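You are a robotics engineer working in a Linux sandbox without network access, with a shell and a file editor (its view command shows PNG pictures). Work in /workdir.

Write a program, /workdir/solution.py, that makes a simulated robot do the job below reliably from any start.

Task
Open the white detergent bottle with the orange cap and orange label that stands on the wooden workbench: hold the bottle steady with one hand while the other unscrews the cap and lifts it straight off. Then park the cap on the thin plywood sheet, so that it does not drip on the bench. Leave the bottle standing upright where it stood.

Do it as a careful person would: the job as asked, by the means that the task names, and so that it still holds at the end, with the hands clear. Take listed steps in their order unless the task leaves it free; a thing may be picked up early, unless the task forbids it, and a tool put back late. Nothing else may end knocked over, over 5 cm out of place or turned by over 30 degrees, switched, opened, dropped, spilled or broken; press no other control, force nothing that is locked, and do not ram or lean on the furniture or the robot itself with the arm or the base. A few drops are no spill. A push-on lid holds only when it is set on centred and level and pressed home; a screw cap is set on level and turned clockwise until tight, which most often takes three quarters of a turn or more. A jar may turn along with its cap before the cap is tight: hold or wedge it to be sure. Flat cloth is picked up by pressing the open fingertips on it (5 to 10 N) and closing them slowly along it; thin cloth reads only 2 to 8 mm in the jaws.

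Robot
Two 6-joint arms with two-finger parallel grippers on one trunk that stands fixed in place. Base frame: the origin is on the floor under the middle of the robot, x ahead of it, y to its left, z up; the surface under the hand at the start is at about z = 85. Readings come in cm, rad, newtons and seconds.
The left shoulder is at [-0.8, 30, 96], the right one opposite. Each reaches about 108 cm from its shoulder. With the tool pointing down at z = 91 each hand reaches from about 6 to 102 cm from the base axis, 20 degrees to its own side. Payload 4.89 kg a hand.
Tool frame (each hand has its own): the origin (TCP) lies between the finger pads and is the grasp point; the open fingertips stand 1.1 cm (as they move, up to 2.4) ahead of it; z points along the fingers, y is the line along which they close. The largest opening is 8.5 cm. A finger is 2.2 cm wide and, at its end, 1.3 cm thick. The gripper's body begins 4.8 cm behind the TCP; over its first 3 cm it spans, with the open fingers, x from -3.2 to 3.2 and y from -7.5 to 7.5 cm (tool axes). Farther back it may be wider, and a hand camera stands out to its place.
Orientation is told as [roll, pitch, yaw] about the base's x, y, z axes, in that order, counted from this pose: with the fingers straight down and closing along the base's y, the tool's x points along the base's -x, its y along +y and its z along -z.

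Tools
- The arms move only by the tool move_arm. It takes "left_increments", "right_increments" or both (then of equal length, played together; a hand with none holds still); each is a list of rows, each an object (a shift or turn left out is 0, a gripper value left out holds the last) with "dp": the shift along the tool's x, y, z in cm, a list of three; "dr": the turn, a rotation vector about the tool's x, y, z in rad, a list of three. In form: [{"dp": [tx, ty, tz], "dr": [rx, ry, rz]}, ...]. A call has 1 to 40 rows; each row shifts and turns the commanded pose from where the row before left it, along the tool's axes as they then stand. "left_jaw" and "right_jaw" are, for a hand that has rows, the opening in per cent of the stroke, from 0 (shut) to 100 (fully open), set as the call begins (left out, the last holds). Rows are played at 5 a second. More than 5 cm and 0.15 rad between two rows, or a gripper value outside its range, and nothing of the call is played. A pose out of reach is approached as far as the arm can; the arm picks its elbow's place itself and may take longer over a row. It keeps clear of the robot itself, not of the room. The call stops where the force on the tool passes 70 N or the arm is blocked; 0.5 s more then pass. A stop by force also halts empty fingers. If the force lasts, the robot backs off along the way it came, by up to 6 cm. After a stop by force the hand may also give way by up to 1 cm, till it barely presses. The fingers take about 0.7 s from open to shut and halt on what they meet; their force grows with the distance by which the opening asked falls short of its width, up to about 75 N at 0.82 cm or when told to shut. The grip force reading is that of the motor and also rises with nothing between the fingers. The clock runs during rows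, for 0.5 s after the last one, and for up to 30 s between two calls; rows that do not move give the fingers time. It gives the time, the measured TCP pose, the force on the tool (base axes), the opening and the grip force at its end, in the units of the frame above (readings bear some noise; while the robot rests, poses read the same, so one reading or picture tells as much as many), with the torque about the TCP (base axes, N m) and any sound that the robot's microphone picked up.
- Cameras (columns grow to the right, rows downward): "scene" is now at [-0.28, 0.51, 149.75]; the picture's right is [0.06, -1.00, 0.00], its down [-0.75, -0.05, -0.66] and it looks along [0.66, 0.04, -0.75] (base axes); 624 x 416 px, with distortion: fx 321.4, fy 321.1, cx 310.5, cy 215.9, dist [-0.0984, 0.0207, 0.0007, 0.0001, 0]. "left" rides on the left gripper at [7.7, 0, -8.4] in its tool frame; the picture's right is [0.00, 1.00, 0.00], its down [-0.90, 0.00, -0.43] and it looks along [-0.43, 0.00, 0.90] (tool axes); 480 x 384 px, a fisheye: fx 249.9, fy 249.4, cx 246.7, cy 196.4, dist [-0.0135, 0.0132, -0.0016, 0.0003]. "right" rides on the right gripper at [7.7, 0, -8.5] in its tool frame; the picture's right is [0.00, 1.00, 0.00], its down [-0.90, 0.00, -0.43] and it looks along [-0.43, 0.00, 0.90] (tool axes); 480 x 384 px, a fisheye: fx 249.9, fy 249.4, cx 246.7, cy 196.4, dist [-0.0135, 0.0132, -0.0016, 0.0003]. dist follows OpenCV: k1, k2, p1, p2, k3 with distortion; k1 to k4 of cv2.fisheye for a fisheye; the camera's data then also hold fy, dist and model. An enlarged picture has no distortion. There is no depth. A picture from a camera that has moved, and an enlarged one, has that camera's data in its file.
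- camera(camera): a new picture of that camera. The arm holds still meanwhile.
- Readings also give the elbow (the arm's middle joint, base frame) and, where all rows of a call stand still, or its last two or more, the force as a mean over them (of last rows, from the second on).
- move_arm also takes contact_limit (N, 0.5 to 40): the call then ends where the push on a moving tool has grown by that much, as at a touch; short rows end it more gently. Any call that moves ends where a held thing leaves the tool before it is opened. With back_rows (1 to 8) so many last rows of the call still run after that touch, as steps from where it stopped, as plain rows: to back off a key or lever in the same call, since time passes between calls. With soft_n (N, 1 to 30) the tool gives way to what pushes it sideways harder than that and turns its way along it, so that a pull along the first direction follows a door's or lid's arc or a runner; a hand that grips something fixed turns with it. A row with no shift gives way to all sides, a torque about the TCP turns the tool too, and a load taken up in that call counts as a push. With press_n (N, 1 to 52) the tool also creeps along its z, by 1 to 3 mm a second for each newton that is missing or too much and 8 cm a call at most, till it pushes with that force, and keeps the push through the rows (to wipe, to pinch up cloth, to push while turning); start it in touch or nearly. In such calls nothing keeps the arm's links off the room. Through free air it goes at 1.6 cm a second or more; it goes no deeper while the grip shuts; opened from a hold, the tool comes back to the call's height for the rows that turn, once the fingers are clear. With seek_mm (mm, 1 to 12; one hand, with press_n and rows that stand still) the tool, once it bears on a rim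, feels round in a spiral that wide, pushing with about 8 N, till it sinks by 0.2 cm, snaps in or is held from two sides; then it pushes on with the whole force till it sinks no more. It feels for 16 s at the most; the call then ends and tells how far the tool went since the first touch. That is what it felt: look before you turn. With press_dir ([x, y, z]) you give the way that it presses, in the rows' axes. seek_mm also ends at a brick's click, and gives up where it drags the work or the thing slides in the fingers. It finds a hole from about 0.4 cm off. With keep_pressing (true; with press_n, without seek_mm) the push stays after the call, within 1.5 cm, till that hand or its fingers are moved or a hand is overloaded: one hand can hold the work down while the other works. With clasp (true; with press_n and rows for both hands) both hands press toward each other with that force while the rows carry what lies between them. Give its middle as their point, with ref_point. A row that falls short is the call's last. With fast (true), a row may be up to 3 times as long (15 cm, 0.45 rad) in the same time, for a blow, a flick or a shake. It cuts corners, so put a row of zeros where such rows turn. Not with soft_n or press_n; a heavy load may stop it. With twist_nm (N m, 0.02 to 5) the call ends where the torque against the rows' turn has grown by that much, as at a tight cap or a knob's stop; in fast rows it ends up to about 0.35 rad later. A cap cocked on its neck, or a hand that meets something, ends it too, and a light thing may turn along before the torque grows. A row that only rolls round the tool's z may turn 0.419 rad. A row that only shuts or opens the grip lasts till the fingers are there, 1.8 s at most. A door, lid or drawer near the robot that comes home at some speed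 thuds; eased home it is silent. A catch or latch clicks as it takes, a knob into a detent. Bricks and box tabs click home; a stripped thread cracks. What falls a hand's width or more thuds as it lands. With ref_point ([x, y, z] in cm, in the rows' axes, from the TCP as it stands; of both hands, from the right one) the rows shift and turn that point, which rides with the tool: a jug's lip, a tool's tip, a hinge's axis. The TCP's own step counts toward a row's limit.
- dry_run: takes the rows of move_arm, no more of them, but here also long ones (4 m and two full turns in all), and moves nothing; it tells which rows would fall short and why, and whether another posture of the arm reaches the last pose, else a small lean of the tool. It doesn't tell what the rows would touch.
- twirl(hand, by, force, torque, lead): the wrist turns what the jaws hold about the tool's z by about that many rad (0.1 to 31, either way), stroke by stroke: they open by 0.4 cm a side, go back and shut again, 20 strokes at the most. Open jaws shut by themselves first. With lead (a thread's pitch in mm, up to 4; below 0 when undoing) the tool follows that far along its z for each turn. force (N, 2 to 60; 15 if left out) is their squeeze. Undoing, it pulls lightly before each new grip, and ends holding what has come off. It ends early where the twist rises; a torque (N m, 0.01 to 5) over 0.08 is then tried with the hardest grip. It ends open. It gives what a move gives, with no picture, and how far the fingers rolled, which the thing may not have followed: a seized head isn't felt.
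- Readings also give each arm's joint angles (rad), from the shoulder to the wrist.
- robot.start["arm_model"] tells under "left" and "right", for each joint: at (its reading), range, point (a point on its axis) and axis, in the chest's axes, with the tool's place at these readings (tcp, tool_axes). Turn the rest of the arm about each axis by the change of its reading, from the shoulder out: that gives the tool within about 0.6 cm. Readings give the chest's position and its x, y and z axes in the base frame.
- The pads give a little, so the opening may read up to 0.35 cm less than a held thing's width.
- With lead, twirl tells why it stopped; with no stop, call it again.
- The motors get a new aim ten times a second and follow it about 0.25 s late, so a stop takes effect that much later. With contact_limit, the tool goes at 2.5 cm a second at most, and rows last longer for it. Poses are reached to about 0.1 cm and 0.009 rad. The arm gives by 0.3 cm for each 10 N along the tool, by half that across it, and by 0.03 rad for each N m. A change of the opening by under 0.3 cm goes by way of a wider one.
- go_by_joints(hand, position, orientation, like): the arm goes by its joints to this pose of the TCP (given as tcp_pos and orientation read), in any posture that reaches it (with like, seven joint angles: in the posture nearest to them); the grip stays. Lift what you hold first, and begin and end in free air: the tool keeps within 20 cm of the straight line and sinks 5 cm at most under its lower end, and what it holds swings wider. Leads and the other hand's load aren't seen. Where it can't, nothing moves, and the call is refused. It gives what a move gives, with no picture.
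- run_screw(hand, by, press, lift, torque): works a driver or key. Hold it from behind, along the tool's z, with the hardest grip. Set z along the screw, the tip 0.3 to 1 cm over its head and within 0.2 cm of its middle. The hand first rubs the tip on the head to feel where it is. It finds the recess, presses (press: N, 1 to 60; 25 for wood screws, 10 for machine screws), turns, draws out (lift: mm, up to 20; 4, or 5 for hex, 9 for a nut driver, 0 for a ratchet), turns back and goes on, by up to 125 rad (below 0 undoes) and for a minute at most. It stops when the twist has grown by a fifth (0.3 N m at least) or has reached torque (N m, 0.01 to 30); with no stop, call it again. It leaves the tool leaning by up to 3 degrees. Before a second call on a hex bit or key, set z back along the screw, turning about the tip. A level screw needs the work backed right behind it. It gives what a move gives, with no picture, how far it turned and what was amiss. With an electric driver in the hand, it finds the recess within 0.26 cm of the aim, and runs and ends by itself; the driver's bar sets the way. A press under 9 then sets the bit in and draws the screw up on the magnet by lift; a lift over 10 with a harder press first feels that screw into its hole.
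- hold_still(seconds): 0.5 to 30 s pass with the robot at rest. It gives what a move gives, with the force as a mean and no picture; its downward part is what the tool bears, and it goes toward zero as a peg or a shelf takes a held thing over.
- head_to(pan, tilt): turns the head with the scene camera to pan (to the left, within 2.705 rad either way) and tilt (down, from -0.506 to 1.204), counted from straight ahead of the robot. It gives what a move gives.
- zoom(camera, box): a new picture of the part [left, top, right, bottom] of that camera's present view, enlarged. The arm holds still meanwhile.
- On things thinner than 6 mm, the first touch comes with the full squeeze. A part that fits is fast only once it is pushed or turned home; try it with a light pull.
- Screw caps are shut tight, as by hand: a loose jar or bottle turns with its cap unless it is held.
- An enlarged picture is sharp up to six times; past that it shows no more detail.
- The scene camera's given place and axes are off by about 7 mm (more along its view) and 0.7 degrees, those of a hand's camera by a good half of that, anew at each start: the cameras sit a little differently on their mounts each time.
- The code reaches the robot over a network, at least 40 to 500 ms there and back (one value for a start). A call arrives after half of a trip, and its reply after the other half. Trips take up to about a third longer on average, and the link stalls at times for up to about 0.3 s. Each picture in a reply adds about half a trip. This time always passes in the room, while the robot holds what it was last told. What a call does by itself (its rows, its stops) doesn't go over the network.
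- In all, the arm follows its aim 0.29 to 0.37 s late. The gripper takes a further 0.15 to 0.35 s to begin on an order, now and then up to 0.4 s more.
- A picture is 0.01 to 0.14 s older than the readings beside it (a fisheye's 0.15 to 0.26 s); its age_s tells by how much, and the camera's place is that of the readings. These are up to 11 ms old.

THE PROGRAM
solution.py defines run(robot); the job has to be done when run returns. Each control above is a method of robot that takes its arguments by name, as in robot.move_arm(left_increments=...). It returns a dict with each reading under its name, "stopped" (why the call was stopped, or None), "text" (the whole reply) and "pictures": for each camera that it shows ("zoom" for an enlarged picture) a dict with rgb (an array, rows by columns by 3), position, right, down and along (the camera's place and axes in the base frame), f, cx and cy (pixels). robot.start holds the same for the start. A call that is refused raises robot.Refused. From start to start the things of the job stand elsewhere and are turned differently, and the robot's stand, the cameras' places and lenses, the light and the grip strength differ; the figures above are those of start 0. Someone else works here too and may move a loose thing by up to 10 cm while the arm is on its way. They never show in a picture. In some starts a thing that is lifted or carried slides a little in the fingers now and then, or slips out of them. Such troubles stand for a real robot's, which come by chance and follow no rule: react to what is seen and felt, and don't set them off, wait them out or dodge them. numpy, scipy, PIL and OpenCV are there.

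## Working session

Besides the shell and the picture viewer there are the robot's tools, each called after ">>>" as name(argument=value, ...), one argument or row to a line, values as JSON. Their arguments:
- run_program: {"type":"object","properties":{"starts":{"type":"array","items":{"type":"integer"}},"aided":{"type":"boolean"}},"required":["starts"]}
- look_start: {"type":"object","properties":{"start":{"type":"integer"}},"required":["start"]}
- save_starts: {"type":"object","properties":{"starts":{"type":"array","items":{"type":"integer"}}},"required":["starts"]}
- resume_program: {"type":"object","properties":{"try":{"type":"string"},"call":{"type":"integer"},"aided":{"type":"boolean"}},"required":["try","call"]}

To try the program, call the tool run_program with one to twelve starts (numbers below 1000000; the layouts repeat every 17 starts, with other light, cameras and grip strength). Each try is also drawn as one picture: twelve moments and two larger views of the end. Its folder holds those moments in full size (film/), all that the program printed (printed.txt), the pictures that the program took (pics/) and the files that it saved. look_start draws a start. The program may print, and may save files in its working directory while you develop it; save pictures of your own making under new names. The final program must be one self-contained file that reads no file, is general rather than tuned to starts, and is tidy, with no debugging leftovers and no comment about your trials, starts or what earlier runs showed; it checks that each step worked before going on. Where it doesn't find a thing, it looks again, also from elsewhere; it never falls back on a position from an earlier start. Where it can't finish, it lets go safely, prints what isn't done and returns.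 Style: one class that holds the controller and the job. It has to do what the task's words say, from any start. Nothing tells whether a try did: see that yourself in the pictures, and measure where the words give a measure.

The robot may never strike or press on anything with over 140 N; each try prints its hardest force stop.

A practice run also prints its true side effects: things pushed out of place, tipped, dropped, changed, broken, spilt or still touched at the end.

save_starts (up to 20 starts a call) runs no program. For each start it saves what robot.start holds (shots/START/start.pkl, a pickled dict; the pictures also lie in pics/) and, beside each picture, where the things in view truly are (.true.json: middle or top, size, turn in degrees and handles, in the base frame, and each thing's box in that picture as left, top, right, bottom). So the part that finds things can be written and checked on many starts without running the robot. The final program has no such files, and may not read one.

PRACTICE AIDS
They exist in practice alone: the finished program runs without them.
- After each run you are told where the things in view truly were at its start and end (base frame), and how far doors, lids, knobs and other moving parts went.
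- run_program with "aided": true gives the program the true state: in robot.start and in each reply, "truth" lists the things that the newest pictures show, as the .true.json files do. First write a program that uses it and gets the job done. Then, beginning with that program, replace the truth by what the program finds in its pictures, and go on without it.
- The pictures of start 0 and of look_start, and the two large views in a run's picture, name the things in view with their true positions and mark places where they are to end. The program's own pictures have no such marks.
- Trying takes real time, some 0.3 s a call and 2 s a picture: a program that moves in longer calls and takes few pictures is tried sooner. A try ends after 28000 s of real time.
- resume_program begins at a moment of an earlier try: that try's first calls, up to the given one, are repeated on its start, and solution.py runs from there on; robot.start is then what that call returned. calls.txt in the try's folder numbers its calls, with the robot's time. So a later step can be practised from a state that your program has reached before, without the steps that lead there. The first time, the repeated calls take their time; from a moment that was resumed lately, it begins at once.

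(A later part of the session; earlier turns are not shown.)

```bash
cd /workdir; cat > dev/motion.py <<'E'
import pickle
import cv2
import numpy as np
from scipy.spatial.transform import Rotation

UP = np.array([0.0, 0.0, 1.0])
DOWN = np.pi / 2
BENCH_Z = 85.0
CAP_TOP = BENCH_Z + 25.1
CAP_RADIUS, CAP_HEIGHT = 2.0, 2.4
HOLD_Z, HOLD_PITCH, HOLD_SHORT = BENCH_Z + 12.5, np.radians(20), 1.8
CAP_PITCH = np.radians(70)
UPPER_ARM, FOREARM, WRIST_IN, WRIST_OUT, TOOL = 42.5, 39.2, 13.4, 10.0, 24.2
SIDE = {"left": 1, "right": -1}

class Trouble(Exception):
    pass

def wrap(a):
    return (a + np.pi) % (2 * np.pi) - np.pi

def level(h):
    return np.array([np.cos(h), np.sin(h), 0.0])

def axes(pose):
    h, pitch = pose[3:]
    z = level(h) * np.cos(pitch) - UP * np.sin(pitch)
    y = level(h + np.pi / 2)
    return np.column_stack([np.cross(y, z), y, z])

def between(poses, step, turn):
    out = []
    for a, b in zip(poses, poses[1:]):
        d = b - a
        n = int(max(np.linalg.norm(d[:3]) / step, np.hypot(*d[3:]) / turn)) + 1
        out += [a + d * k / n for k in range(1, n + 1)]
    return out

class Job:
    def __init__(self, robot):
        self.robot = robot
        self.now = robot.start
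        chest = np.array(robot.start["chest position"])
        self.base = {h: chest + robot.start["arm_model"][h]["point"][0] for h in SIDE}
        self.holder, self.capper = "left", "right"
        self.shots = []

    def call(self, name, **kw):
        self.now = getattr(self.robot, name)(**kw)
        return self.now

    def azimuth(self, hand, p):
        return np.arctan2(p[1] - self.base[hand][1], p[0] - self.base[hand][0])

    def measured(self, hand):
        R = Rotation.from_euler("xyz", self.now[hand + "_orientation"]).as_matrix() @ np.diag([-1.0, 1.0, -1.0])
        return np.array(self.now[hand + "_tcp_pos"], float), R

    def pose(self, hand):
        p, R = self.measured(hand)
        q = self.now[hand + "_joint angles"]
        near = SIDE[hand] * (q[6] - q[0])
        h = near + wrap(np.arctan2(-R[0, 1], R[1, 1]) - near)
        return np.array([*p, h, np.arctan2(-R[2, 2], R[:, 2] @ level(h))])

    def move(self, hand, *poses, step=3.0, turn=0.1, jaw=None, **kw):
        p, R = self.measured(hand)
        rows = []
        for pose in between([self.pose(hand), *poses], step, turn):
            R1 = axes(pose)
            rows.append({"dp": (R.T @ (pose[:3] - p)).tolist(), "dr": Rotation.from_matrix(R.T @ R1).as_rotvec().tolist()})
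            p, R = pose[:3], R1
        if jaw is not None:
            kw[hand + "_jaw"] = jaw
        for k in range(0, len(rows), 40):
            if self.call("move_arm", **{hand + "_increments": rows[k:k + 40]}, **kw)["stopped"]:
                break
        self.log(hand, poses[-1])
        return self.now["stopped"]

    def log(self, h, aim=None):
        r = self.now
        print(h, 't', r['time_s'], np.round(self.pose(h), 2), '' if aim is None else 'err %.2f' % np.linalg.norm(aim[:3] - self.pose(h)[:3]), 'F', r[h + '_force'], 'Mz', r[h + '_moment'][2], 'gap', r[h + '_finger_gap'], r[h + '_finger_force'], 'stop', r['stopped'], r['text'].split('head pan')[1].partition('\n')[2])

    def jaw(self, hand, opening):
        self.call("move_arm", **{hand + "_increments": [{}], hand + "_jaw": opening})
        self.log(hand)
        return self.now[hand + "_finger_gap"]

    def spheres(self, hand, pose):
        s, base, R = SIDE[hand], self.base[hand], axes(pose)
        z = R[:, 2]
        wrist = pose[:3] - TOOL * z
        r = np.hypot(*(wrist - base)[:2])
        if r < WRIST_IN + 5:
            return None
        h = self.azimuth(hand, wrist) + s * np.arcsin(WRIST_IN / r)
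        out, inward = level(h), -s * level(h + np.pi / 2)
        link = s * np.cross(inward, z)
        if np.linalg.norm(link) < 0.24:
            return None
        link /= np.linalg.norm(link)
        knee = wrist - WRIST_OUT * link
        tip = knee - WRIST_IN * inward
        a, b = (tip - base) @ out, (tip - base)[2]
        cos = (a * a + b * b - UPPER_ARM ** 2 - FOREARM ** 2) / (2 * UPPER_ARM * FOREARM)
        roll = np.arctan2(np.cross(R[:, 0], link) @ z, -link @ R[:, 0])
        if not -0.92 < cos < 0.94 or abs(roll) > 2.95:
            return None
        lean = np.arctan2(a, b) - np.arctan2(FOREARM * np.sqrt(1 - cos ** 2), UPPER_ARM + FOREARM * cos)
        elbow = base + UPPER_ARM * (out * np.sin(lean) + UP * np.cos(lean))
        tool = lambda *v: pose[:3] + R @ v
        links = [(base - 16 * UP, base, 6.5), (base, base + 15 * inward, 6), (base + 13.8 * inward, elbow + 13.8 * inward, 5.5),
                 (elbow + 15 * inward, elbow, 6), (elbow, tip, 4.5), (tip - 2 * inward, knee, 4.2), (knee - 2 * link, wrist, 4.2),
                 (wrist - 2 * z, tool(0, 0, -8), 4.2), (tool(0, -5.5, -5), tool(0, 5.5, -5), 2.2),
                 (tool(0, 5, -3), tool(0, 5, 0), 1.1), (tool(0, -5, -3), tool(0, -5, 0), 1.1), (tool(-4.5, 0, -8.5), tool(7.7, 0, -8.4), 2.5)]
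        return np.vstack([np.linspace([*p, size], [*q, size], int(np.linalg.norm(q - p) / 3) + 2) for p, q, size in links])

    def fits(self, hand, pose, other=None, margin=1.5):
        own = self.spheres(hand, pose)
        if own is None or other is None:
            return own is not None
        gaps = np.linalg.norm(own[:, None, :3] - other[None, :, :3], axis=2) - own[:, None, 3] - other[None, :, 3]
        return gaps.min() > margin

    def rest_pose(self, hand):
        return np.array([33.0, 42.0 * SIDE[hand], 127.0, 0.0, DOWN])

    def hold_pose(self, xy, heading, standoff, z=HOLD_Z):
        return np.array([*(xy - (HOLD_SHORT + standoff) * level(heading)[:2]), z, heading, HOLD_PITCH])

    def cap_pose(self, xy, top, heading):
        pose = np.array([*xy, top - 0.8, heading, CAP_PITCH])
        pose[:3] -= 1.1 * axes(pose)[:, 2]
        return pose

    def view_poses(self, xy):
        az = self.azimuth(self.capper, xy)
        return [np.array([*(xy + 7.7 * level(az + a)[:2]), CAP_TOP + 7, az + a, DOWN]) for a in (1.9, -1.9)]

    def plan_hold(self, xy, yaw):
        easy = self.azimuth(self.holder, xy)
        best = None
        for watch in self.view_poses(xy):
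            other = self.spheres(self.capper, watch)
            for heading in (easy + wrap(yaw - easy), easy + wrap(yaw + np.pi - easy)):
                path, room = [], 16
                for h in np.linspace(heading, easy, int(abs(heading - easy) / 0.15) + 2):
                    s = 0 if not path else 4
                    while s <= 16 and self.fits(self.holder, self.hold_pose(xy, h, s), other):
                        s += 1
                    room = min(room, s - 1)
                    if room < 4:
                        break
                    path.append(self.hold_pose(xy, h, s - 1))
                else:
                    high = [p for p in (self.hold_pose(xy, easy, s, CAP_TOP + 11) for s in (22, 18, 26, 14, 30)) if self.fits(self.holder, p, other)]
                    score = room - 2 * abs(heading - easy)
                    if high and (best is None or score > best[0]):
                        best = score, watch, [high[0], *path[::-1]], heading
        return best and best[1:]

    def snap(self, cam, box=None, tag=''):
        rep = self.call('camera', camera=cam) if box is None else self.call('zoom', camera=cam, box=[int(b) for b in box])
        p = rep['pictures'][cam if box is None else 'zoom']
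        self.T = {t['name']: t for t in rep.get('truth', [])}
        self.shots.append(dict(p, tag=tag, cam=cam, box=box, read={k: v for k, v in self.now.items() if k not in ('pictures', 'text', 'truth')}, truth=self.T))
        print('   truth', tag, *[(n[:3], self.T[n]['centre'], self.T[n]['yaw'], self.T[n]['tilt']) for n in ('detergent bottle', 'lid', 'plywood sheet') if n in self.T])
        return p

    def truth(self, cam, tag):
        self.snap(cam, tag=tag)
        t = self.T['detergent bottle']
        return np.array(t['centre'][:2]), np.radians(t['yaw'])

    def run(self):
        H, C = self.holder, self.capper
        for h in SIDE:
            p = self.pose(h); p[2] = 127
            self.move(h, p, self.rest_pose(h))
        self.call('head_to', pan=0.0, tilt=0.68)
        xy, yaw = self.truth('scene', 'scene')
        sheet = np.array(self.T['plywood sheet']['centre'])
        self.snap('scene', [150, 110, 400, 277], 'sheet')
        for attempt in range(4):
            for v in self.view_poses(xy):
                self.move(C, v)
                xy2, yaw = self.truth(C, 'view')
            if np.linalg.norm(xy2 - xy) > 1:
                print('MOVED'); xy = xy2; continue
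            plan = self.plan_hold(xy, yaw)
            if plan is None:
                raise Trouble('no plan')
            watch, path, heading = plan
            self.move(C, watch)
            self.move(H, *path)
            xy2, yaw = self.truth(C, 'watch')
            if np.linalg.norm(xy2 - xy) > 1:
                print('MOVED'); xy = xy2; self.move(H, *path[::-1], self.rest_pose(H)); continue
            self.move(H, self.hold_pose(xy, heading, 0), step=0.5, contact_limit=3)
            break
        self.jaw(H, 0)
        xy, yaw = self.truth(C, 'held')
        az = self.azimuth(C, xy)
        self.move(C, self.cap_pose(xy, CAP_TOP + 6, az - 1.4), jaw=70)
        top = CAP_TOP
        self.move(C, self.cap_pose(xy, top, az - 1.4), step=0.5, contact_limit=5)
        for stroke in range(5):
            self.move(C, self.cap_pose(xy, top, az - 1.4))
            self.jaw(C, 0)
            arc = [self.cap_pose(xy, top + 0.07 * a, az - 1.4 + a) for a in np.linspace(0, 2.8, 29)]
            self.move(C, *arc[1:6], turn=0.04)
            self.log(H)
            self.move(C, *arc[6:], turn=0.11)
            top += 0.2
            self.move(C, self.pose(C) + [0, 0, 0.7, 0, 0], step=0.2)
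            self.call('hold_still', seconds=0.5); self.log(C); self.log(H)
            if self.now[C + '_force'][2] > -3:
                break
            self.move(C, self.pose(C) - [0, 0, 0.7, 0, 0])
            self.jaw(C, 70)
            self.move(C, *arc[::-1], turn=0.14)
        self.move(C, self.pose(C) + [0, 0, 6, 0, 0], step=0.5)
        self.snap(C, tag='lifted')
        self.jaw(H, 100)
        self.move(H, path[-1], step=1)
        self.move(H, *path[::-1], self.rest_pose(H))
        self.snap('scene', [150, 110, 400, 277], 'sheet2')
        spot = sheet[:2] + [-8, -6]
        while not self.fits(C, self.cap_pose(spot, BENCH_Z + 8, self.azimuth(C, spot))):
            spot -= level(self.azimuth(C, spot))[:2] * 0.5
        az2 = self.azimuth(C, spot)
        d = (spot - xy) / np.linalg.norm(spot - xy)
        self.move(C, self.cap_pose(xy + 13 * d, CAP_TOP + 6, az2), self.cap_pose(spot, BENCH_Z + 8, az2), step=2)
        self.snap(C, tag='hover')
        self.move(C, self.cap_pose(spot, BENCH_Z + 1.5, az2), step=0.25, contact_limit=3)
        self.snap(C, tag='down')
        self.jaw(C, 70)
        self.move(C, self.cap_pose(spot, BENCH_Z + 8, az2), step=1)
        self.snap(C, tag='parked')
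        mid = self.base[C][:2] + 65 * level(az2)[:2]
        self.move(C, np.array([*mid, 122, az2, CAP_PITCH]), self.rest_pose(C))
        self.snap('scene', tag='end')
        self.snap('scene', [150, 110, 400, 277], 'sheet3')

def run(robot):
    j = Job(robot)
    try:
        j.run()
    except Trouble as e:
        print('TROUBLE', e)
    finally:
        pickle.dump(j.shots, open('shots.pkl', 'wb'))
E
cp dev/motion.py solution.py; cd dev; cat > t1.py <<'E'
import pickle,json,time,numpy as np,motion
class R: pass
for s in range(17):
    r=R();r.start=pickle.load(open(f'shots/{s}/start.pkl','rb'))
    j=motion.Job(r)
    t=json.load(open(f'shots/{s}/pics/000_scene.true.json'))['things'][0]
    xy=np.array(t['centre'][:2]);t0=time.time()
    p=j.plan_hold(xy,np.radians(t['yaw']))
    print(s,round(time.time()-t0,2),p and (np.round(np.degrees(p[2])),[round(float(np.linalg.norm(q[:2]-xy)-1.8)) for q in p[1]]))
E
python3 t1.py
```

```text
0 0.1 (np.float64(-65.0), [22, 16, 16, 16])
1 0.08 (np.float64(-49.0), [22, 16, 16])
2 0.26 (np.float64(5.0), [22, 16, 16, 16, 16, 16, 16, 16, 16])
3 0.18 (np.float64(-23.0), [22, 16, 16, 16, 16, 16])
4 0.08 (np.float64(-49.0), [22, 16, 16])
5 0.08 (np.float64(-46.0), [22, 16, 16])
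6 0.16 (np.float64(24.0), [22, 16, 16, 16, 16, 16, 16, 11, 8, 7, 9, 16])
7 0.19 (np.float64(-90.0), [22, 16, 16, 16, 16, 16, 16])
8 0.13 (np.float64(-34.0), [22, 16, 16, 16, 16])
9 0.29 (np.float64(22.0), [22, 16, 16, 16, 16, 16, 16, 16, 16, 16, 16])
10 0.1 (np.float64(-65.0), [22, 16, 16, 16])
11 0.15 (np.float64(-14.0), [22, 16, 16, 16, 16, 16])
12 0.31 (np.float64(16.0), [18, 14, 15, 16, 16, 16, 16, 16, 16])
13 0.16 (np.float64(-81.0), [22, 16, 16, 16, 16, 16])
14 0.1 (np.float64(-19.0), [22, 16, 16, 16, 16, 11, 7, 6])
15 0.08 (np.float64(-55.0), [22, 16, 16])
16 0.13 (np.float64(7.0), [22, 16, 16, 16, 16, 16, 16, 14, 10, 9])
```

```bash
cd /workdir; python3 - <<'E'
s=open('dev/motion.py').read()
old=s[s.index("                path, room = [], 16"):s.index("        return best and best[1:]")]
new='''                path, room = [], 16
                for h in np.linspace(easy, heading, int(abs(heading - easy) / 0.15) + 2):
                    while room >= 4 and not all(self.fits(self.holder, self.hold_pose(xy, h, s), other) for s in (room, room / 2, 0)):
                        room -= 1
                    path.append(self.hold_pose(xy, h, room))
                high = [p for p in (self.hold_pose(xy, easy, s, CAP_TOP + 11) for s in (22, 18, 26, 14, 30)) if self.fits(self.holder, p, other)]
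                score = room - 2 * abs(heading - easy)
                if room >= 4 and high and (best is None or score > best[0]):
                    best = score, watch, [high[0], *path], heading
'''
open('dev/motion.py','w').write(s.replace(old,new))
E
cp dev/motion.py solution.py; cd dev; python3 t1.py
```

```text
0 0.13 (np.float64(-65.0), [22, 16, 16, 16])
1 0.11 (np.float64(-49.0), [22, 16, 16])
2 0.14 (np.float64(5.0), [22, 16, 16, 16, 16, 16, 16, 16, 16])
3 0.12 (np.float64(-23.0), [22, 16, 16, 16, 16, 16])
4 0.14 (np.float64(-49.0), [22, 16, 16])
5 0.13 (np.float64(-46.0), [22, 16, 16])
6 0.18 (np.float64(24.0), [22, 16, 16, 16, 16, 16, 16, 11, 8, 7, 7, 7])
7 0.13 (np.float64(-90.0), [22, 16, 16, 16, 16, 16, 16])
8 0.13 (np.float64(-34.0), [22, 16, 16, 16, 16])
9 0.17 (np.float64(22.0), [22, 16, 16, 16, 16, 16, 16, 16, 16, 16, 16])
10 0.12 (np.float64(-65.0), [22, 16, 16, 16])
11 0.15 (np.float64(-14.0), [22, 16, 16, 16, 16, 16])
12 0.17 (np.float64(16.0), [18, 14, 14, 14, 14, 14, 14, 14, 14])
13 0.15 (np.float64(-81.0), [22, 16, 16, 16, 16, 16])
14 0.14 (np.float64(-19.0), [22, 16, 16, 16, 16, 11, 7, 6])
15 0.11 (np.float64(-55.0), [22, 16, 16])
16 0.18 (np.float64(7.0), [22, 16, 16, 16, 16, 16, 16, 14, 10, 9])
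```

>>> run_program(
  starts=[2,6,14,13,12,9],
  aided=true,
)

```text
start 2: the program crashed; ended at 8 s after 5 calls; force stops 0; side effects: none; picture: runs/005_start2/film.png
truly, at the start (base frame, cm): detergent bottle middle [72.0, -27.9, 97.4], turned -175.0 degrees; lid middle [72.0, -27.9, 108.9], turned -175.0 degrees; plywood sheet middle [96.3, 10.6, 85.1], turned -74.0 degrees
truly, at the end (base frame, cm): detergent bottle middle [72.0, -27.9, 97.4], turned -175.0 degrees; lid middle [72.0, -27.9, 108.9], turned -175.0 degrees; plywood sheet middle [96.3, 10.6, 85.1], turned -74.0 degrees
left t 3.3 [ 32.99  42.05 127.01  -0.     1.57] err 0.05 F [-0.1, 0.1, -0.7] Mz 0.02 gap 8.51 0.0 stop None 
right t 5.8 [ 32.97 -41.96 127.02   0.     1.57] err 0.05 F [0.5, 0.1, -0.1] Mz 0.0 gap 8.53 0.0 stop None 
   truth scene ('det', [72.0, -27.9, 97.4], -175.0, 0) ('lid', [72.0, -27.9, 108.9], -175.0, 0) ('ply', [96.3, 10.6, 85.1], -74.0, 0)
   truth sheet ('det', [72.0, -27.9, 97.4], -175.0, 0) ('lid', [72.0, -27.9, 108.9], -175.0, 0) ('ply', [96.3, 10.6, 85.1], -74.0, 0)
Traceback (most recent call last):
  File "solution.py", line 244, in run
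    j.run()
    ~~~~~^^
  File "solution.py", line 182, in run
    self.move(C, v)
    ~~~~~~~~~^^^^^^
  File "solution.py", line 67, in move
    p, R = self.measured(hand)
           ~~~~~~~~~~~~~^^^^^^
  File "solution.py", line 56, in measured
    R = Rotation.from_euler("xyz", self.now[hand + "_orientation"]).as_matrix() @ np.diag([-1.0, 1.0, -1.0])
                                   ~~~~~~~~^^^^^^^^^^^^^^^^^^^^^^^
KeyError: 'right_orientation'

start 6: the program crashed; ended at 7 s after 5 calls; force stops 0; side effects: none; picture: runs/005_start6/film.png
truly, at the start (base frame, cm): detergent bottle middle [50.1, -30.1, 97.4], turned -156.0 degrees; lid middle [50.1, -30.1, 108.9], turned -156.0 degrees; plywood sheet middle [86.3, 10.7, 85.1], turned -74.0 degrees
truly, at the end (base frame, cm): detergent bottle middle [50.1, -30.1, 97.4], turned -156.0 degrees; lid middle [50.1, -30.1, 108.9], turned -156.0 degrees; plywood sheet middle [86.3, 10.7, 85.1], turned -74.0 degrees
left t 4.2 [ 32.97  41.92 126.98  -0.     1.57] err 0.09 F [1.2, 0.0, -0.1] Mz 0.03 gap 8.53 0.0 stop None 
right t 5.5 [ 33.05 -41.86 127.16   0.     1.57] err 0.22 F [0.4, -0.5, 0.2] Mz -0.01 gap 8.53 0.1 stop None 
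   truth scene ('det', [50.1, -30.1, 97.4], -156.0, 0) ('lid', [50.1, -30.1, 108.9], -156.0, 0) ('ply', [86.3, 10.7, 85.1], -74.0, 0)
   truth sheet ('det', [50.1, -30.1, 97.4], -156.0, 0) ('lid', [50.1, -30.1, 108.9], -156.0, 0) ('ply', [86.3, 10.7, 85.1], -74.0, 0)
Traceback (most recent call last):
  File "solution.py", line 244, in run
    j.run()
    ~~~~~^^
  File "solution.py", line 182, in run
    self.move(C, v)
    ~~~~~~~~~^^^^^^
  File "solution.py", line 67, in move
    p, R = self.measured(hand)
           ~~~~~~~~~~~~~^^^^^^
  File "solution.py", line 56, in measured
    R = Rotation.from_euler("xyz", self.now[hand + "_orientation"]).as_matrix() @ np.diag([-1.0, 1.0, -1.0])
                                   ~~~~~~~~^^^^^^^^^^^^^^^^^^^^^^^
KeyError: 'right_orientation'

start 14: the program crashed; ended at 7 s after 5 calls; force stops 0; side effects: none; picture: runs/005_start14/film.png
truly, at the start (base frame, cm): detergent bottle middle [51.9, -46.1, 97.4], turned 161.0 degrees; lid middle [51.9, -46.1, 108.9], turned 161.0 degrees; plywood sheet middle [91.3, 10.6, 85.1], turned -74.0 degrees
truly, at the end (base frame, cm): detergent bottle middle [51.9, -46.1, 97.4], turned 161.0 degrees; lid middle [51.9, -46.1, 108.9], turned 161.0 degrees; plywood sheet middle [91.3, 10.6, 85.1], turned -74.0 degrees
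left t 4.3 [ 32.83  41.76 127.07  -0.     1.57] err 0.30 F [-0.1, -0.5, -0.5] Mz 0.01 gap 8.51 0.2 stop None 
right t 5.6 [ 32.6  -42.3  127.2    0.     1.57] err 0.54 F [0.3, 0.3, -0.3] Mz 0.02 gap 8.54 0.0 stop None 
   truth scene ('det', [51.9, -46.1, 97.4], 161.0, 0) ('lid', [51.9, -46.1, 108.9], 161.0, 0) ('ply', [91.3, 10.6, 85.1], -74.0, 0)
   truth sheet ('det', [51.9, -46.1, 97.4], 161.0, 0) ('lid', [51.9, -46.1, 108.9], 161.0, 0) ('ply', [91.3, 10.6, 85.1], -74.0, 0)
Traceback (most recent call last):
  File "solution.py", line 244, in run
    j.run()
    ~~~~~^^
  File "solution.py", line 182, in run
    self.move(C, v)
    ~~~~~~~~~^^^^^^
  File "solution.py", line 67, in move
    p, R = self.measured(hand)
           ~~~~~~~~~~~~~^^^^^^
  File "solution.py", line 56, in measured
    R = Rotation.from_euler("xyz", self.now[hand + "_orientation"]).as_matrix() @ np.diag([-1.0, 1.0, -1.0])
                                   ~~~~~~~~^^^^^^^^^^^^^^^^^^^^^^^
KeyError: 'right_orientation'

start 13: the program crashed; ended at 8 s after 5 calls; force stops 0; side effects: none; picture: runs/005_start13/film.png
truly, at the start (base frame, cm): detergent bottle middle [74.5, -32.7, 97.4], turned -81.0 degrees; lid middle [74.5, -32.7, 108.9], turned -81.0 degrees; plywood sheet middle [96.3, 15.6, 85.1], turned -74.0 degrees
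truly, at the end (base frame, cm): detergent bottle middle [74.5, -32.7, 97.4], turned -81.0 degrees; lid middle [74.5, -32.7, 108.9], turned -81.0 degrees; plywood sheet middle [96.3, 15.6, 85.1], turned -74.0 degrees
left t 4.2 [ 32.8   41.95 126.91  -0.     1.57] err 0.22 F [0.0, 0.4, 0.6] Mz 0.0 gap 8.52 0.1 stop None 
right t 6.0 [ 33.07 -42.02 126.95  -0.     1.57] err 0.09 F [0.3, -0.4, -0.4] Mz 0.01 gap 8.52 0.0 stop None 
   truth scene ('det', [74.5, -32.7, 97.4], -81.0, 0) ('lid', [74.5, -32.7, 108.9], -81.0, 0) ('ply', [96.3, 15.6, 85.1], -74.0, 0)
   truth sheet ('det', [74.5, -32.7, 97.4], -81.0, 0) ('lid', [74.5, -32.7, 108.9], -81.0, 0) ('ply', [96.3, 15.6, 85.1], -74.0, 0)
Traceback (most recent call last):
  File "solution.py", line 244, in run
    j.run()
    ~~~~~^^
  File "solution.py", line 182, in run
    self.move(C, v)
    ~~~~~~~~~^^^^^^
  File "solution.py", line 67, in move
    p, R = self.measured(hand)
           ~~~~~~~~~~~~~^^^^^^
  File "solution.py", line 56, in measured
    R = Rotation.from_euler("xyz", self.now[hand + "_orientation"]).as_matrix() @ np.diag([-1.0, 1.0, -1.0])
                                   ~~~~~~~~^^^^^^^^^^^^^^^^^^^^^^^
KeyError: 'right_orientation'

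start 12: the program crashed; ended at 7 s after 5 calls; force stops 0; side effects: none; picture: runs/005_start12/film.png
truly, at the start (base frame, cm): detergent bottle middle [56.5, 3.1, 97.4], turned -164.0 degrees; lid middle [56.5, 3.1, 108.9], turned -164.0 degrees; plywood sheet middle [86.3, 15.6, 85.1], turned -74.0 degrees
truly, at the end (base frame, cm): detergent bottle middle [56.5, 3.1, 97.4], turned -164.0 degrees; lid middle [56.5, 3.1, 108.9], turned -164.0 degrees; plywood sheet middle [86.3, 15.6, 85.1], turned -74.0 degrees
left t 2.6 [ 32.99  42.1  126.92  -0.     1.57] err 0.13 F [-0.9, 0.5, 0.2] Mz 0.0 gap 8.5 0.1 stop None 
right t 5.5 [ 32.89 -42.08 127.08   0.     1.57] err 0.16 F [0.4, 0.0, 0.5] Mz 0.0 gap 8.51 0.0 stop None 
   truth scene ('det', [56.5, 3.1, 97.4], -164.0, 0) ('lid', [56.5, 3.1, 108.9], -164.0, 0) ('ply', [86.3, 15.6, 85.1], -74.0, 0)
   truth sheet ('det', [56.5, 3.1, 97.4], -164.0, 0) ('lid', [56.5, 3.1, 108.9], -164.0, 0) ('ply', [86.3, 15.6, 85.1], -74.0, 0)
Traceback (most recent call last):
  File "solution.py", line 244, in run
    j.run()
    ~~~~~^^
  File "solution.py", line 182, in run
    self.move(C, v)
    ~~~~~~~~~^^^^^^
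  File "solution.py", line 67, in move
    p, R = self.measured(hand)
           ~~~~~~~~~~~~~^^^^^^
  File "solution.py", line 56, in measured
    R = Rotation.from_euler("xyz", self.now[hand + "_orientation"]).as_matrix() @ np.diag([-1.0, 1.0, -1.0])
                                   ~~~~~~~~^^^^^^^^^^^^^^^^^^^^^^^
KeyError: 'right_orientation'

start 9: the program crashed; ended at 10 s after 5 calls; force stops 0; side effects: none; picture: runs/005_start9/film.png
truly, at the start (base frame, cm): detergent bottle middle [54.2, -18.0, 97.4], turned 22.0 degrees; lid middle [54.2, -18.0, 108.9], turned 22.0 degrees; plywood sheet middle [91.3, 15.7, 85.1], turned -74.0 degrees
truly, at the end (base frame, cm): detergent bottle middle [54.2, -18.0, 97.4], turned 22.0 degrees; lid middle [54.2, -18.0, 108.9], turned 22.0 degrees; plywood sheet middle [91.3, 15.7, 85.1], turned -74.0 degrees
left t 3.8 [ 32.99  42.01 126.91  -0.     1.57] err 0.09 F [-0.1, -0.1, -0.5] Mz 0.0 gap 8.51 0.1 stop None 
right t 6.8 [ 32.85 -41.96 126.95   0.     1.57] err 0.16 F [0.1, 0.1, -0.6] Mz 0.02 gap 8.53 0.1 stop None 
   truth scene ('det', [54.2, -18.0, 97.4], 22.0, 0) ('lid', [54.2, -18.0, 108.9], 22.0, 0) ('ply', [91.3, 15.7, 85.1], -74.0, 0)
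   truth sheet ('det', [54.2, -18.0, 97.4], 22.0, 0) ('lid', [54.2, -18.0, 108.9], 22.0, 0) ('ply', [91.3, 15.7, 85.1], -74.0, 0)
Traceback (most recent call last):
  File "solution.py", line 244, in run
    j.run()
    ~~~~~^^
  File "solution.py", line 182, in run
    self.move(C, v)
    ~~~~~~~~~^^^^^^
  File "solution.py", line 67, in move
    p, R = self.measured(hand)
           ~~~~~~~~~~~~~^^^^^^
  File "solution.py", line 56, in measured
    R = Rotation.from_euler("xyz", self.now[hand + "_orientation"]).as_matrix() @ np.diag([-1.0, 1.0, -1.0])
                                   ~~~~~~~~^^^^^^^^^^^^^^^^^^^^^^^
KeyError: 'right_orientation'
```

```bash
cd /workdir; python3 - <<'E'
s=open('dev/motion.py').read()
s=s.replace('''        self.now = getattr(self.robot, name)(**kw)
        return self.now
''','''        reply = getattr(self.robot, name)(**kw)
        self.now = {**self.now, **reply}
        return reply
''').replace("        print(h, 't',","        self.out(h, 't',").replace("        print('   truth', tag","        self.out('   truth', tag")
s=s.replace("    def log(self","    def out(self, *a):\n        print(*a, file=open('log.txt', 'a'))\n\n    def log(self")
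open('dev/motion.py','w').write(s)
E
cp dev/motion.py solution.py
```

```text
(no output)
```

>>> run_program(
  starts=[6],
  aided=true,
)

```text
start 6: the program crashed; ended at 68 s after 24 calls; force stops 0; side effects: none; picture: runs/006_start6/film.png
truly, at the start (base frame, cm): detergent bottle middle [50.1, -30.1, 97.4], turned -156.0 degrees; lid middle [50.1, -30.1, 108.9], turned -156.0 degrees; plywood sheet middle [86.3, 10.7, 85.1], turned -74.0 degrees
truly, at the end (base frame, cm): detergent bottle middle [50.1, -30.1, 97.4], turned -156.0 degrees; lid middle [50.1, -30.1, 108.9], turned -156.0 degrees; plywood sheet middle [86.3, 10.7, 85.1], turned -74.0 degrees
Traceback (most recent call last):
  File "solution.py", line 248, in run
    j.run()
    ~~~~~^^
  File "solution.py", line 213, in run
    self.move(C, *arc[6:], turn=0.11)
    ~~~~~~~~~^^^^^^^^^^^^^^^^^^^^^^^^
  File "solution.py", line 77, in move
    if self.call("move_arm", **{hand + "_increments": rows[k:k + 40]}, **kw)["stopped"]:
       ~~~~~~~~~^^^^^^^^^^^^^^^^^^^^^^^^^^^^^^^^^^^^^^^^^^^^^^^^^^^^^^^^^^^^
  File "solution.py", line 49, in call
    reply = getattr(self.robot, name)(**kw)
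Refused: row 1 steps farther than a row can; nothing moved
```

```bash
cd /workdir; cat runs/006_start6/log.txt
```

```text
left t 4.2 [ 32.97  41.91 127.    -0.     1.57] err 0.09 F [1.2, 0.0, -0.1] Mz 0.03 gap 8.53 0.0 stop None 
right t 5.5 [ 33.11 -41.89 127.14   0.     1.57] err 0.21 F [0.4, -0.6, 0.2] Mz -0.01 gap 8.53 0.1 stop None 
   truth scene ('det', [50.1, -30.1, 97.4], -156.0, 0) ('lid', [50.1, -30.1, 108.9], -156.0, 0) ('ply', [86.3, 10.7, 85.1], -74.0, 0)
   truth sheet ('det', [50.1, -30.1, 97.4], -156.0, 0) ('lid', [50.1, -30.1, 108.9], -156.0, 0) ('ply', [86.3, 10.7, 85.1], -74.0, 0)
right t 12.3 [ 45.78 -23.89 116.87   2.16   1.57] err 0.29 F [0.2, 0.9, 0.0] Mz 0.01 gap 8.53 0.1 stop None 
   truth view ('det', [50.1, -30.1, 97.4], -156.0, 0) ('lid', [50.1, -30.1, 108.9], -156.0, 0) ('ply', [86.3, 10.7, 85.1], -74.0, 0)
right t 20.8 [ 49.52 -37.77 117.27  -1.64   1.57] err 0.19 F [-0.5, 0.1, 0.4] Mz 0.02 gap 8.53 0.0 stop None 
   truth view ('det', [50.1, -30.1, 97.4], -156.0, 0) ('lid', [50.1, -30.1, 108.9], -156.0, 0) ('ply', [86.3, 10.7, 85.1], -74.0, 0)
right t 29.6 [ 45.8  -23.68 117.32   2.17   1.58] err 0.22 F [-0.6, 1.0, -0.7] Mz 0.0 gap 8.53 0.2 stop None 
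left t 39.0 [ 33.94 -25.27  97.43  -0.28   0.35] err 11.69 F [0.4, 0.7, -0.4] Mz 0.01 gap 8.53 0.0 stop None 
   truth watch ('det', [50.1, -30.1, 97.4], -156.0, 0) ('lid', [50.1, -30.1, 108.9], -156.0, 0) ('ply', [86.3, 10.7, 85.1], -74.0, 0)
left t 40.0 [ 33.94 -25.27  97.43  -0.28   0.35] err 15.54 F [0.1, -0.2, -0.1] Mz -0.01 gap 8.53 0.1 stop None 
left t 42.2 [ 33.94 -25.27  97.44  -0.28   0.35]  F [-1.3, -0.2, -0.5] Mz -0.02 gap 0.0 47.0 stop None 
   truth held ('det', [50.1, -30.1, 97.4], -156.0, 0) ('lid', [50.1, -30.1, 108.9], -156.0, 0) ('ply', [86.3, 10.7, 85.1], -74.0, 0)
right t 44.0 [ 45.83 -23.77 117.31   2.14   1.57] err 7.33 F [0.8, 0.1, -0.1] Mz 0.0 gap 5.93 0.0 stop None 
right t 44.9 [ 45.82 -23.78 117.32   2.14   1.57] err 10.08 F [0.7, 0.2, 0.6] Mz -0.01 gap 5.93 0.1 stop None 
right t 45.9 [ 45.83 -23.78 117.31   2.14   1.57] err 10.07 F [0.2, 0.4, -0.2] Mz -0.02 gap 5.93 0.0 stop None 
right t 47.4 [ 45.83 -23.78 117.31   2.14   1.57]  F [-0.4, -0.5, 0.3] Mz 0.02 gap 0.0 47.6 stop None 
right t 68.1 [ 45.94 -23.7  117.3    2.51   1.55] err 10.05 F [-0.6, 0.1, -0.4] Mz -0.03 gap 0.0 48.4 stop None 
left t 68.1 [ 33.94 -25.27  97.43  -0.28   0.35]  F [-0.5, -1.1, -0.3] Mz 0.01 gap 0.0 46.9 stop None 
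```

View /workdir/runs/006_start6/film.png

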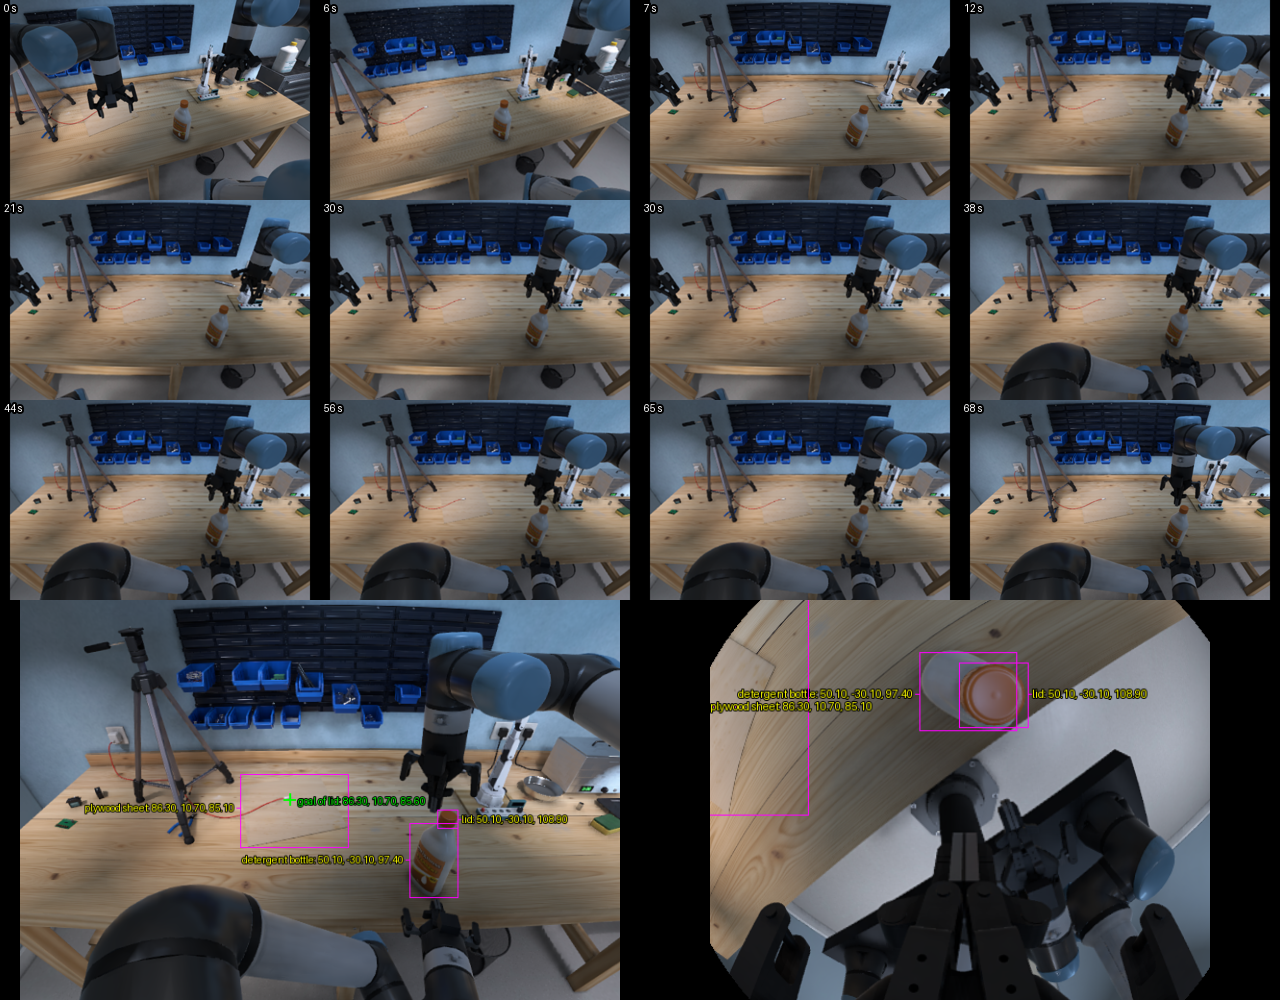

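```bash
cd /workdir; cat runs/006_start6/calls.txt | tr '\n' ';'; python3 -c "
import pickle
S=pickle.load(open('runs/006_start6/shots.pkl','rb'))
print(S[-2]['read'])
"
```

```text
1 4.2 s move_arm;2 5.5 s move_arm;3 6.8 s head_to;4 6.8 s camera;5 7.0 s zoom;6 12.3 s move_arm;7 12.3 s camera;8 20.8 s move_arm;9 20.8 s camera;10 29.6 s move_arm;11 38.0 s move_arm;12 39.0 s move_arm;13 39.0 s camera;14 40.0 s move_arm;15 42.2 s move_arm;16 42.2 s camera;17 44.0 s move_arm;18 44.9 s move_arm;19 45.9 s move_arm;20 47.4 s move_arm;21 56.2 s move_arm;22 65.0 s move_arm;23 68.1 s move_arm;{'stopped': None, 'time_s': 39.0, 'left_tcp_pos': [33.94, -25.27, 97.43], 'left_orientation': [-0.006, -1.223, -0.274], 'left_force': [0.4, 0.7, -0.4], 'left_moment': [-0.03, 0.01, 0.01], 'left_finger_gap': 8.53, 'left_finger_force': 0.0, 'left_joint angles': [1.251, 0.75, 0.0, 1.684, 3.435, 2.461, 0.464], 'left_elbow': [14.33, 14.22, 127.07], 'right_tcp_pos': [45.8, -23.69, 117.31], 'right_orientation': [-0.005, 0.005, 2.168], 'right_force': [-0.2, 0.5, 0.2], 'right_moment': [0.01, -0.03, 0.01], 'right_finger_gap': 8.53, 'right_finger_force': 0.1, 'right_joint angles': [0.122, -0.176, 0.0, 1.655, 1.485, 1.574, -2.046], 'right_elbow': [-1.28, -42.19, 137.92], 'chest position': [-0.02, 0.01, 96.0], 'chest axes': [[1.0, 0.0, 0.0], [0.0, 1.0, 0.0], [0.0, 0.0, 1.0]], 'head pan, tilt': [0.0, 0.679], 'arm_model': {'left': {'at': [0.64123, 0.05358, 0.0, 1.3467, 1.40045, 1.57027, 0.64123], 'range': [[-2.96706, 2.96706], [-1.65806, 1.95477], [0.0, 0.0], [0.03491, 2.86234], [-1.15192, 4.76475], [-2.96706, 2.96706], [-3.05433, 3.05433]], 'point': [[6.0, 42.0, 0.0], [-2.25, 30.94, 0.0], [-2.25, 30.94, 0.0], [7.41, 40.08, 42.44], [38.37, 16.97, 49.09], [30.77, 6.79, 49.09], [38.78, 0.8, 39.09]], 'axis':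 [[0.0, 0.0, -1.0], [0.5982, 0.8014, 0.0], [0.0, 0.0, 0.0], [0.5982, 0.8014, 0.0], [-0.5982, -0.8014, 0.0], [0.8014, -0.5982, 0.0001], [0.0002, 0.0005, 1.0]], 'slides': [False, False, False, False, False, False, False], 'tcp': [38.78, 0.8, 24.89], 'tool_axes': [[-1.0, -0.0001, 0.0002], [-0.0001, 1.0, -0.0005], [-0.0002, -0.0005, -1.0]]}, 'right': {'at': [-0.39287, -0.39479, 0.0, 1.54566, 1.15104, 1.5708, -0.39287], 'range': [[-2.96706, 2.96706], [-1.65806, 1.95477], [0.0, 0.0], [0.03491, 2.86234], [-1.15192, 4.76475], [-2.96706, 2.96706], [-3.05433, 3.05433]], 'point': [[6.0, -42.0, 0.0], [11.28, -29.25, 0.0], [11.28, -29.25, 0.0], [-8.83, -35.1, 39.23], [24.23, -48.8, 55.21], [29.1, -37.07, 55.21], [38.34, -40.9, 45.21]], 'axis': [[0.0, 0.0, 1.0], [0.3829, 0.9238, 0.0], [0.0, 0.0, 0.0], [0.3829, 0.9238, 0.0], [-0.3829, -0.9238, 0.0], [-0.9238, 0.3829, -0.0001], [0.0001, 0.0, -1.0]], 'slides': [False, False, False, False, False, False, False], 'tcp': [38.34, -40.9, 31.01], 'tool_axes': [[-1.0, 0.0, -0.0001], [0.0, 1.0, 0.0], [0.0001, 0.0, -1.0]]}}, "left joints allow a turn about the tool's z of": [3.491, -2.443], "right joints allow a turn about the tool's z of": [5.061, -0.873], 'taken': '', '2.39 times; it has an f, cx and cy of its own': '', 'left hand out of reach, approached as far as the arm can': 'row 1 (row 1: the arm would meet the other arm; short by 1.7 cm and 0.07 rad)'}
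```

```bash
cd /workdir; sed '/^def run(robot)/,$d' dev/motion.py > solution.py; cat >> solution.py <<'E'
def run(robot):
    import time
    robot.start['arm_model'] = {'left': {'point': [[6, 42, 0]]}, 'right': {'point': [[6, -42, 0]]}}
    j = Job(robot)
    def dry(hand, poses):
        p, R = j.measured(hand); rows = []
        for pose in poses:
            R1 = axes(pose)
            rows.append({"dp": (R.T @ (pose[:3] - p)).tolist(), "dr": Rotation.from_matrix(R.T @ R1).as_rotvec().tolist()})
            p, R = pose[:3], R1
        return robot.dry_run(**{hand + '_increments': rows})
    def gap(pose):
        own = j.spheres('left', pose); other = j.spheres('right', j.pose('right'))
        if own is None: return None
        g = np.linalg.norm(own[:, None, :3] - other[None, :, :3], axis=2) - own[:, None, 3] - other[None, :, 3]
        a, b = np.unravel_index(g.argmin(), g.shape)
        return round(float(g.min()), 1), int(a), int(b)
    xy = np.array([50.1, -30.1]); easy = j.azimuth('left', xy)
    for k, h in enumerate((-0.5, -0.25, 0, 0.2, 0.42, 0.6)):
        poses = [j.hold_pose(xy, easy, 22, 121), j.hold_pose(xy, easy, 10)] + [j.hold_pose(xy, x, 0) for x in np.linspace(easy, h, 6)] + [j.hold_pose(xy, h, s) for s in range(1, 21)]
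        rep = dry('left', poses)
        print(h, rep if k == 1 else rep['text'][:400])
        print([(i + 1, gap(p)) for i, p in enumerate(poses) if gap(p) and 0 < gap(p)[0] < 7])
E
```

```text
(no output)
```

>>> resume_program(
  try="006_start6",
  call=10,
  aided=true,
)

```text
start 6: the program ran to its end; ended at 31 s after 6 calls; force stops 0; side effects: none; picture: runs/007_start6/film.png
truly, at the start (base frame, cm): detergent bottle middle [50.1, -30.1, 97.4], turned -156.0 degrees; lid middle [50.1, -30.1, 108.9], turned -156.0 degrees; plywood sheet middle [86.3, 10.7, 85.1], turned -74.0 degrees
truly, at the end (base frame, cm): detergent bottle middle [50.1, -30.1, 97.4], turned -156.0 degrees; lid middle [50.1, -30.1, 108.9], turned -156.0 degrees; plywood sheet middle [86.3, 10.7, 85.1], turned -74.0 degrees
rned by [-0.087, 0.017, -0.244] rad about the base axes)', 'truth': [{'name': 'detergent bottle', 'centre': [50.1, -30.1, 97.4], 'size': [10.0, 6.2, 24.8], 'yaw': -156.0, 'tilt': 0, 'foot_top_z': [85.0, 109.8]}, {'name': 'lid', 'centre': [50.1, -30.1, 108.9], 'size': [4.0, 4.0, 2.4], 'yaw': -156.0, 'tilt': 0, 'foot_top_z': [107.7, 110.1]}, {'name': 'plywood sheet', 'centre': [86.3, 10.7, 85.1], 'size': [33.3, 35.4, 0.3], 'yaw': -74.0, 'tilt': 0, 'foot_top_z': [85.0, 85.3]}], 'pictures': {}}
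[(14, (6.8, 57, 12)), (15, (6.2, 59, 12)), (16, (5.6, 59, 12)), (17, (5.1, 59, 12)), (18, (4.5, 65, 16)), (19, (3.8, 64, 16)), (20, (3.2, 65, 16)), (21, (2.6, 62, 16)), (22, (2.1, 65, 16)), (23, (1.7, 65, 16)), (24, (1.3, 63, 16)), (25, (1.0, 64, 16)), (26, (0.8, 64, 16)), (27, (0.6, 64, 16)), (28, (0.6, 65, 17))]
0 left hand would fall short: row 16, 17, 18, 19, 20, 21, 22, 23, 24, 25, 26, 27, 28 (row 16: the arm would meet the other arm; short by 1.0 cm and 0.0 rad; no clear posture reaches the last pose from here; it does with the tool turned by [-0.122, 0.367, -0.349] rad about the base axes)
[(10, (6.5, 58, 12)), (11, (5.6, 58, 12)), (12, (4.8, 59, 12)), (13, (3.9, 58, 12)), (14, (3.1, 59, 12)), (15, (2.3, 57, 12)), (16, (1.6, 59, 12)), (17, (0.9, 57, 12)), (18, (0.2, 59, 12))]
0.2 left hand would fall short: row 15, 16, 17, 18, 19, 20, 21, 22, 23, 24, 25, 26, 27, 28 (row 15: the arm would meet the other arm; short by 0.8 cm and 0.0 rad; no clear posture reaches the last pose from here; it does with the tool turned by [-0.105, 0.506, 0.0] rad about the base axes)
[(10, (6.2, 58, 12)), (11, (5.4, 58, 12)), (12, (4.6, 59, 12)), (13, (3.9, 57, 12)), (14, (3.1, 57, 12)), (15, (2.5, 58, 12)), (16, (1.8, 59, 14)), (17, (1.0, 59, 15)), (18, (0.2, 58, 15))]
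0.42 left hand would fall short: row 24, 25, 26, 27, 28 (row 24: the arm would meet the other arm; short by 1.1 cm and 0.0 rad; no clear posture reaches the last pose from here)
[(8, (6.9, 52, 77)), (9, (6.8, 50, 77)), (10, (6.8, 52, 77)), (11, (6.8, 52, 77)), (14, (6.4, 59, 16)), (15, (5.8, 59, 17)), (16, (5.2, 58, 17)), (17, (4.7, 59, 17)), (18, (4.2, 59, 17)), (19, (3.7, 59, 17)), (20, (3.3, 57, 17)), (21, (2.9, 57, 18)), (22, (2.6, 59, 18)), (23, (2.2, 59, 18)), (24, (2.0, 59, 18))]
0.6 left hand would fall short: row 12, 13, 14, 15, 16, 17, 18, 19, 20, 21, 22, 23, 24, 25, 26, 27, 28 (row 12: joint 3 at its end (1 is at the shoulder); short by 0.7 cm and 0.0 rad; no clear posture reaches the last pose from here)
[]
```

```bash
cd /workdir; cat runs/007_start6/printed.txt
```

```text
-0.5 every row is in reach
[]
-0.25 {'stopped': None, 'text': 'left hand would fall short: row 21, 22, 23, 24, 25, 26, 27, 28 (row 21: the arm would meet the other arm; short by 0.9 cm and 0.0 rad; no clear posture reaches the last pose from here; it does with the tool turned by [-0.087, 0.017, -0.244] rad about the base axes)', 'left hand would fall short': 'row 21, 22, 23, 24, 25, 26, 27, 28 (row 21: the arm would meet the other arm; short by 0.9 cm and 0.0 rad; no clear posture reaches the last pose from here; it does with the tool turned by [-0.087, 0.017, -0.244] rad about the base axes)', 'truth': [{'name': 'detergent bottle', 'centre': [50.1, -30.1, 97.4], 'size': [10.0, 6.2, 24.8], 'yaw': -156.0, 'tilt': 0, 'foot_top_z': [85.0, 109.8]}, {'name': 'lid', 'centre': [50.1, -30.1, 108.9], 'size': [4.0, 4.0, 2.4], 'yaw': -156.0, 'tilt': 0, 'foot_top_z': [107.7, 110.1]}, {'name': 'plywood sheet', 'centre': [86.3, 10.7, 85.1], 'size': [33.3, 35.4, 0.3], 'yaw': -74.0, 'tilt': 0, 'foot_top_z':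 [85.0, 85.3]}], 'pictures': {}}
[(14, (6.8, 57, 12)), (15, (6.2, 59, 12)), (16, (5.6, 59, 12)), (17, (5.1, 59, 12)), (18, (4.5, 65, 16)), (19, (3.8, 64, 16)), (20, (3.2, 65, 16)), (21, (2.6, 62, 16)), (22, (2.1, 65, 16)), (23, (1.7, 65, 16)), (24, (1.3, 63, 16)), (25, (1.0, 64, 16)), (26, (0.8, 64, 16)), (27, (0.6, 64, 16)), (28, (0.6, 65, 17))]
0 left hand would fall short: row 16, 17, 18, 19, 20, 21, 22, 23, 24, 25, 26, 27, 28 (row 16: the arm would meet the other arm; short by 1.0 cm and 0.0 rad; no clear posture reaches the last pose from here; it does with the tool turned by [-0.122, 0.367, -0.349] rad about the base axes)
[(10, (6.5, 58, 12)), (11, (5.6, 58, 12)), (12, (4.8, 59, 12)), (13, (3.9, 58, 12)), (14, (3.1, 59, 12)), (15, (2.3, 57, 12)), (16, (1.6, 59, 12)), (17, (0.9, 57, 12)), (18, (0.2, 59, 12))]
0.2 left hand would fall short: row 15, 16, 17, 18, 19, 20, 21, 22, 23, 24, 25, 26, 27, 28 (row 15: the arm would meet the other arm; short by 0.8 cm and 0.0 rad; no clear posture reaches the last pose from here; it does with the tool turned by [-0.105, 0.506, 0.0] rad about the base axes)
[(10, (6.2, 58, 12)), (11, (5.4, 58, 12)), (12, (4.6, 59, 12)), (13, (3.9, 57, 12)), (14, (3.1, 57, 12)), (15, (2.5, 58, 12)), (16, (1.8, 59, 14)), (17, (1.0, 59, 15)), (18, (0.2, 58, 15))]
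0.42 left hand would fall short: row 24, 25, 26, 27, 28 (row 24: the arm would meet the other arm; short by 1.1 cm and 0.0 rad; no clear posture reaches the last pose from here)
[(8, (6.9, 52, 77)), (9, (6.8, 50, 77)), (10, (6.8, 52, 77)), (11, (6.8, 52, 77)), (14, (6.4, 59, 16)), (15, (5.8, 59, 17)), (16, (5.2, 58, 17)), (17, (4.7, 59, 17)), (18, (4.2, 59, 17)), (19, (3.7, 59, 17)), (20, (3.3, 57, 17)), (21, (2.9, 57, 18)), (22, (2.6, 59, 18)), (23, (2.2, 59, 18)), (24, (2.0, 59, 18))]
0.6 left hand would fall short: row 12, 13, 14, 15, 16, 17, 18, 19, 20, 21, 22, 23, 24, 25, 26, 27, 28 (row 12: joint 3 at its end (1 is at the shoulder); short by 0.7 cm and 0.0 rad; no clear posture reaches the last pose from here)
[]
```

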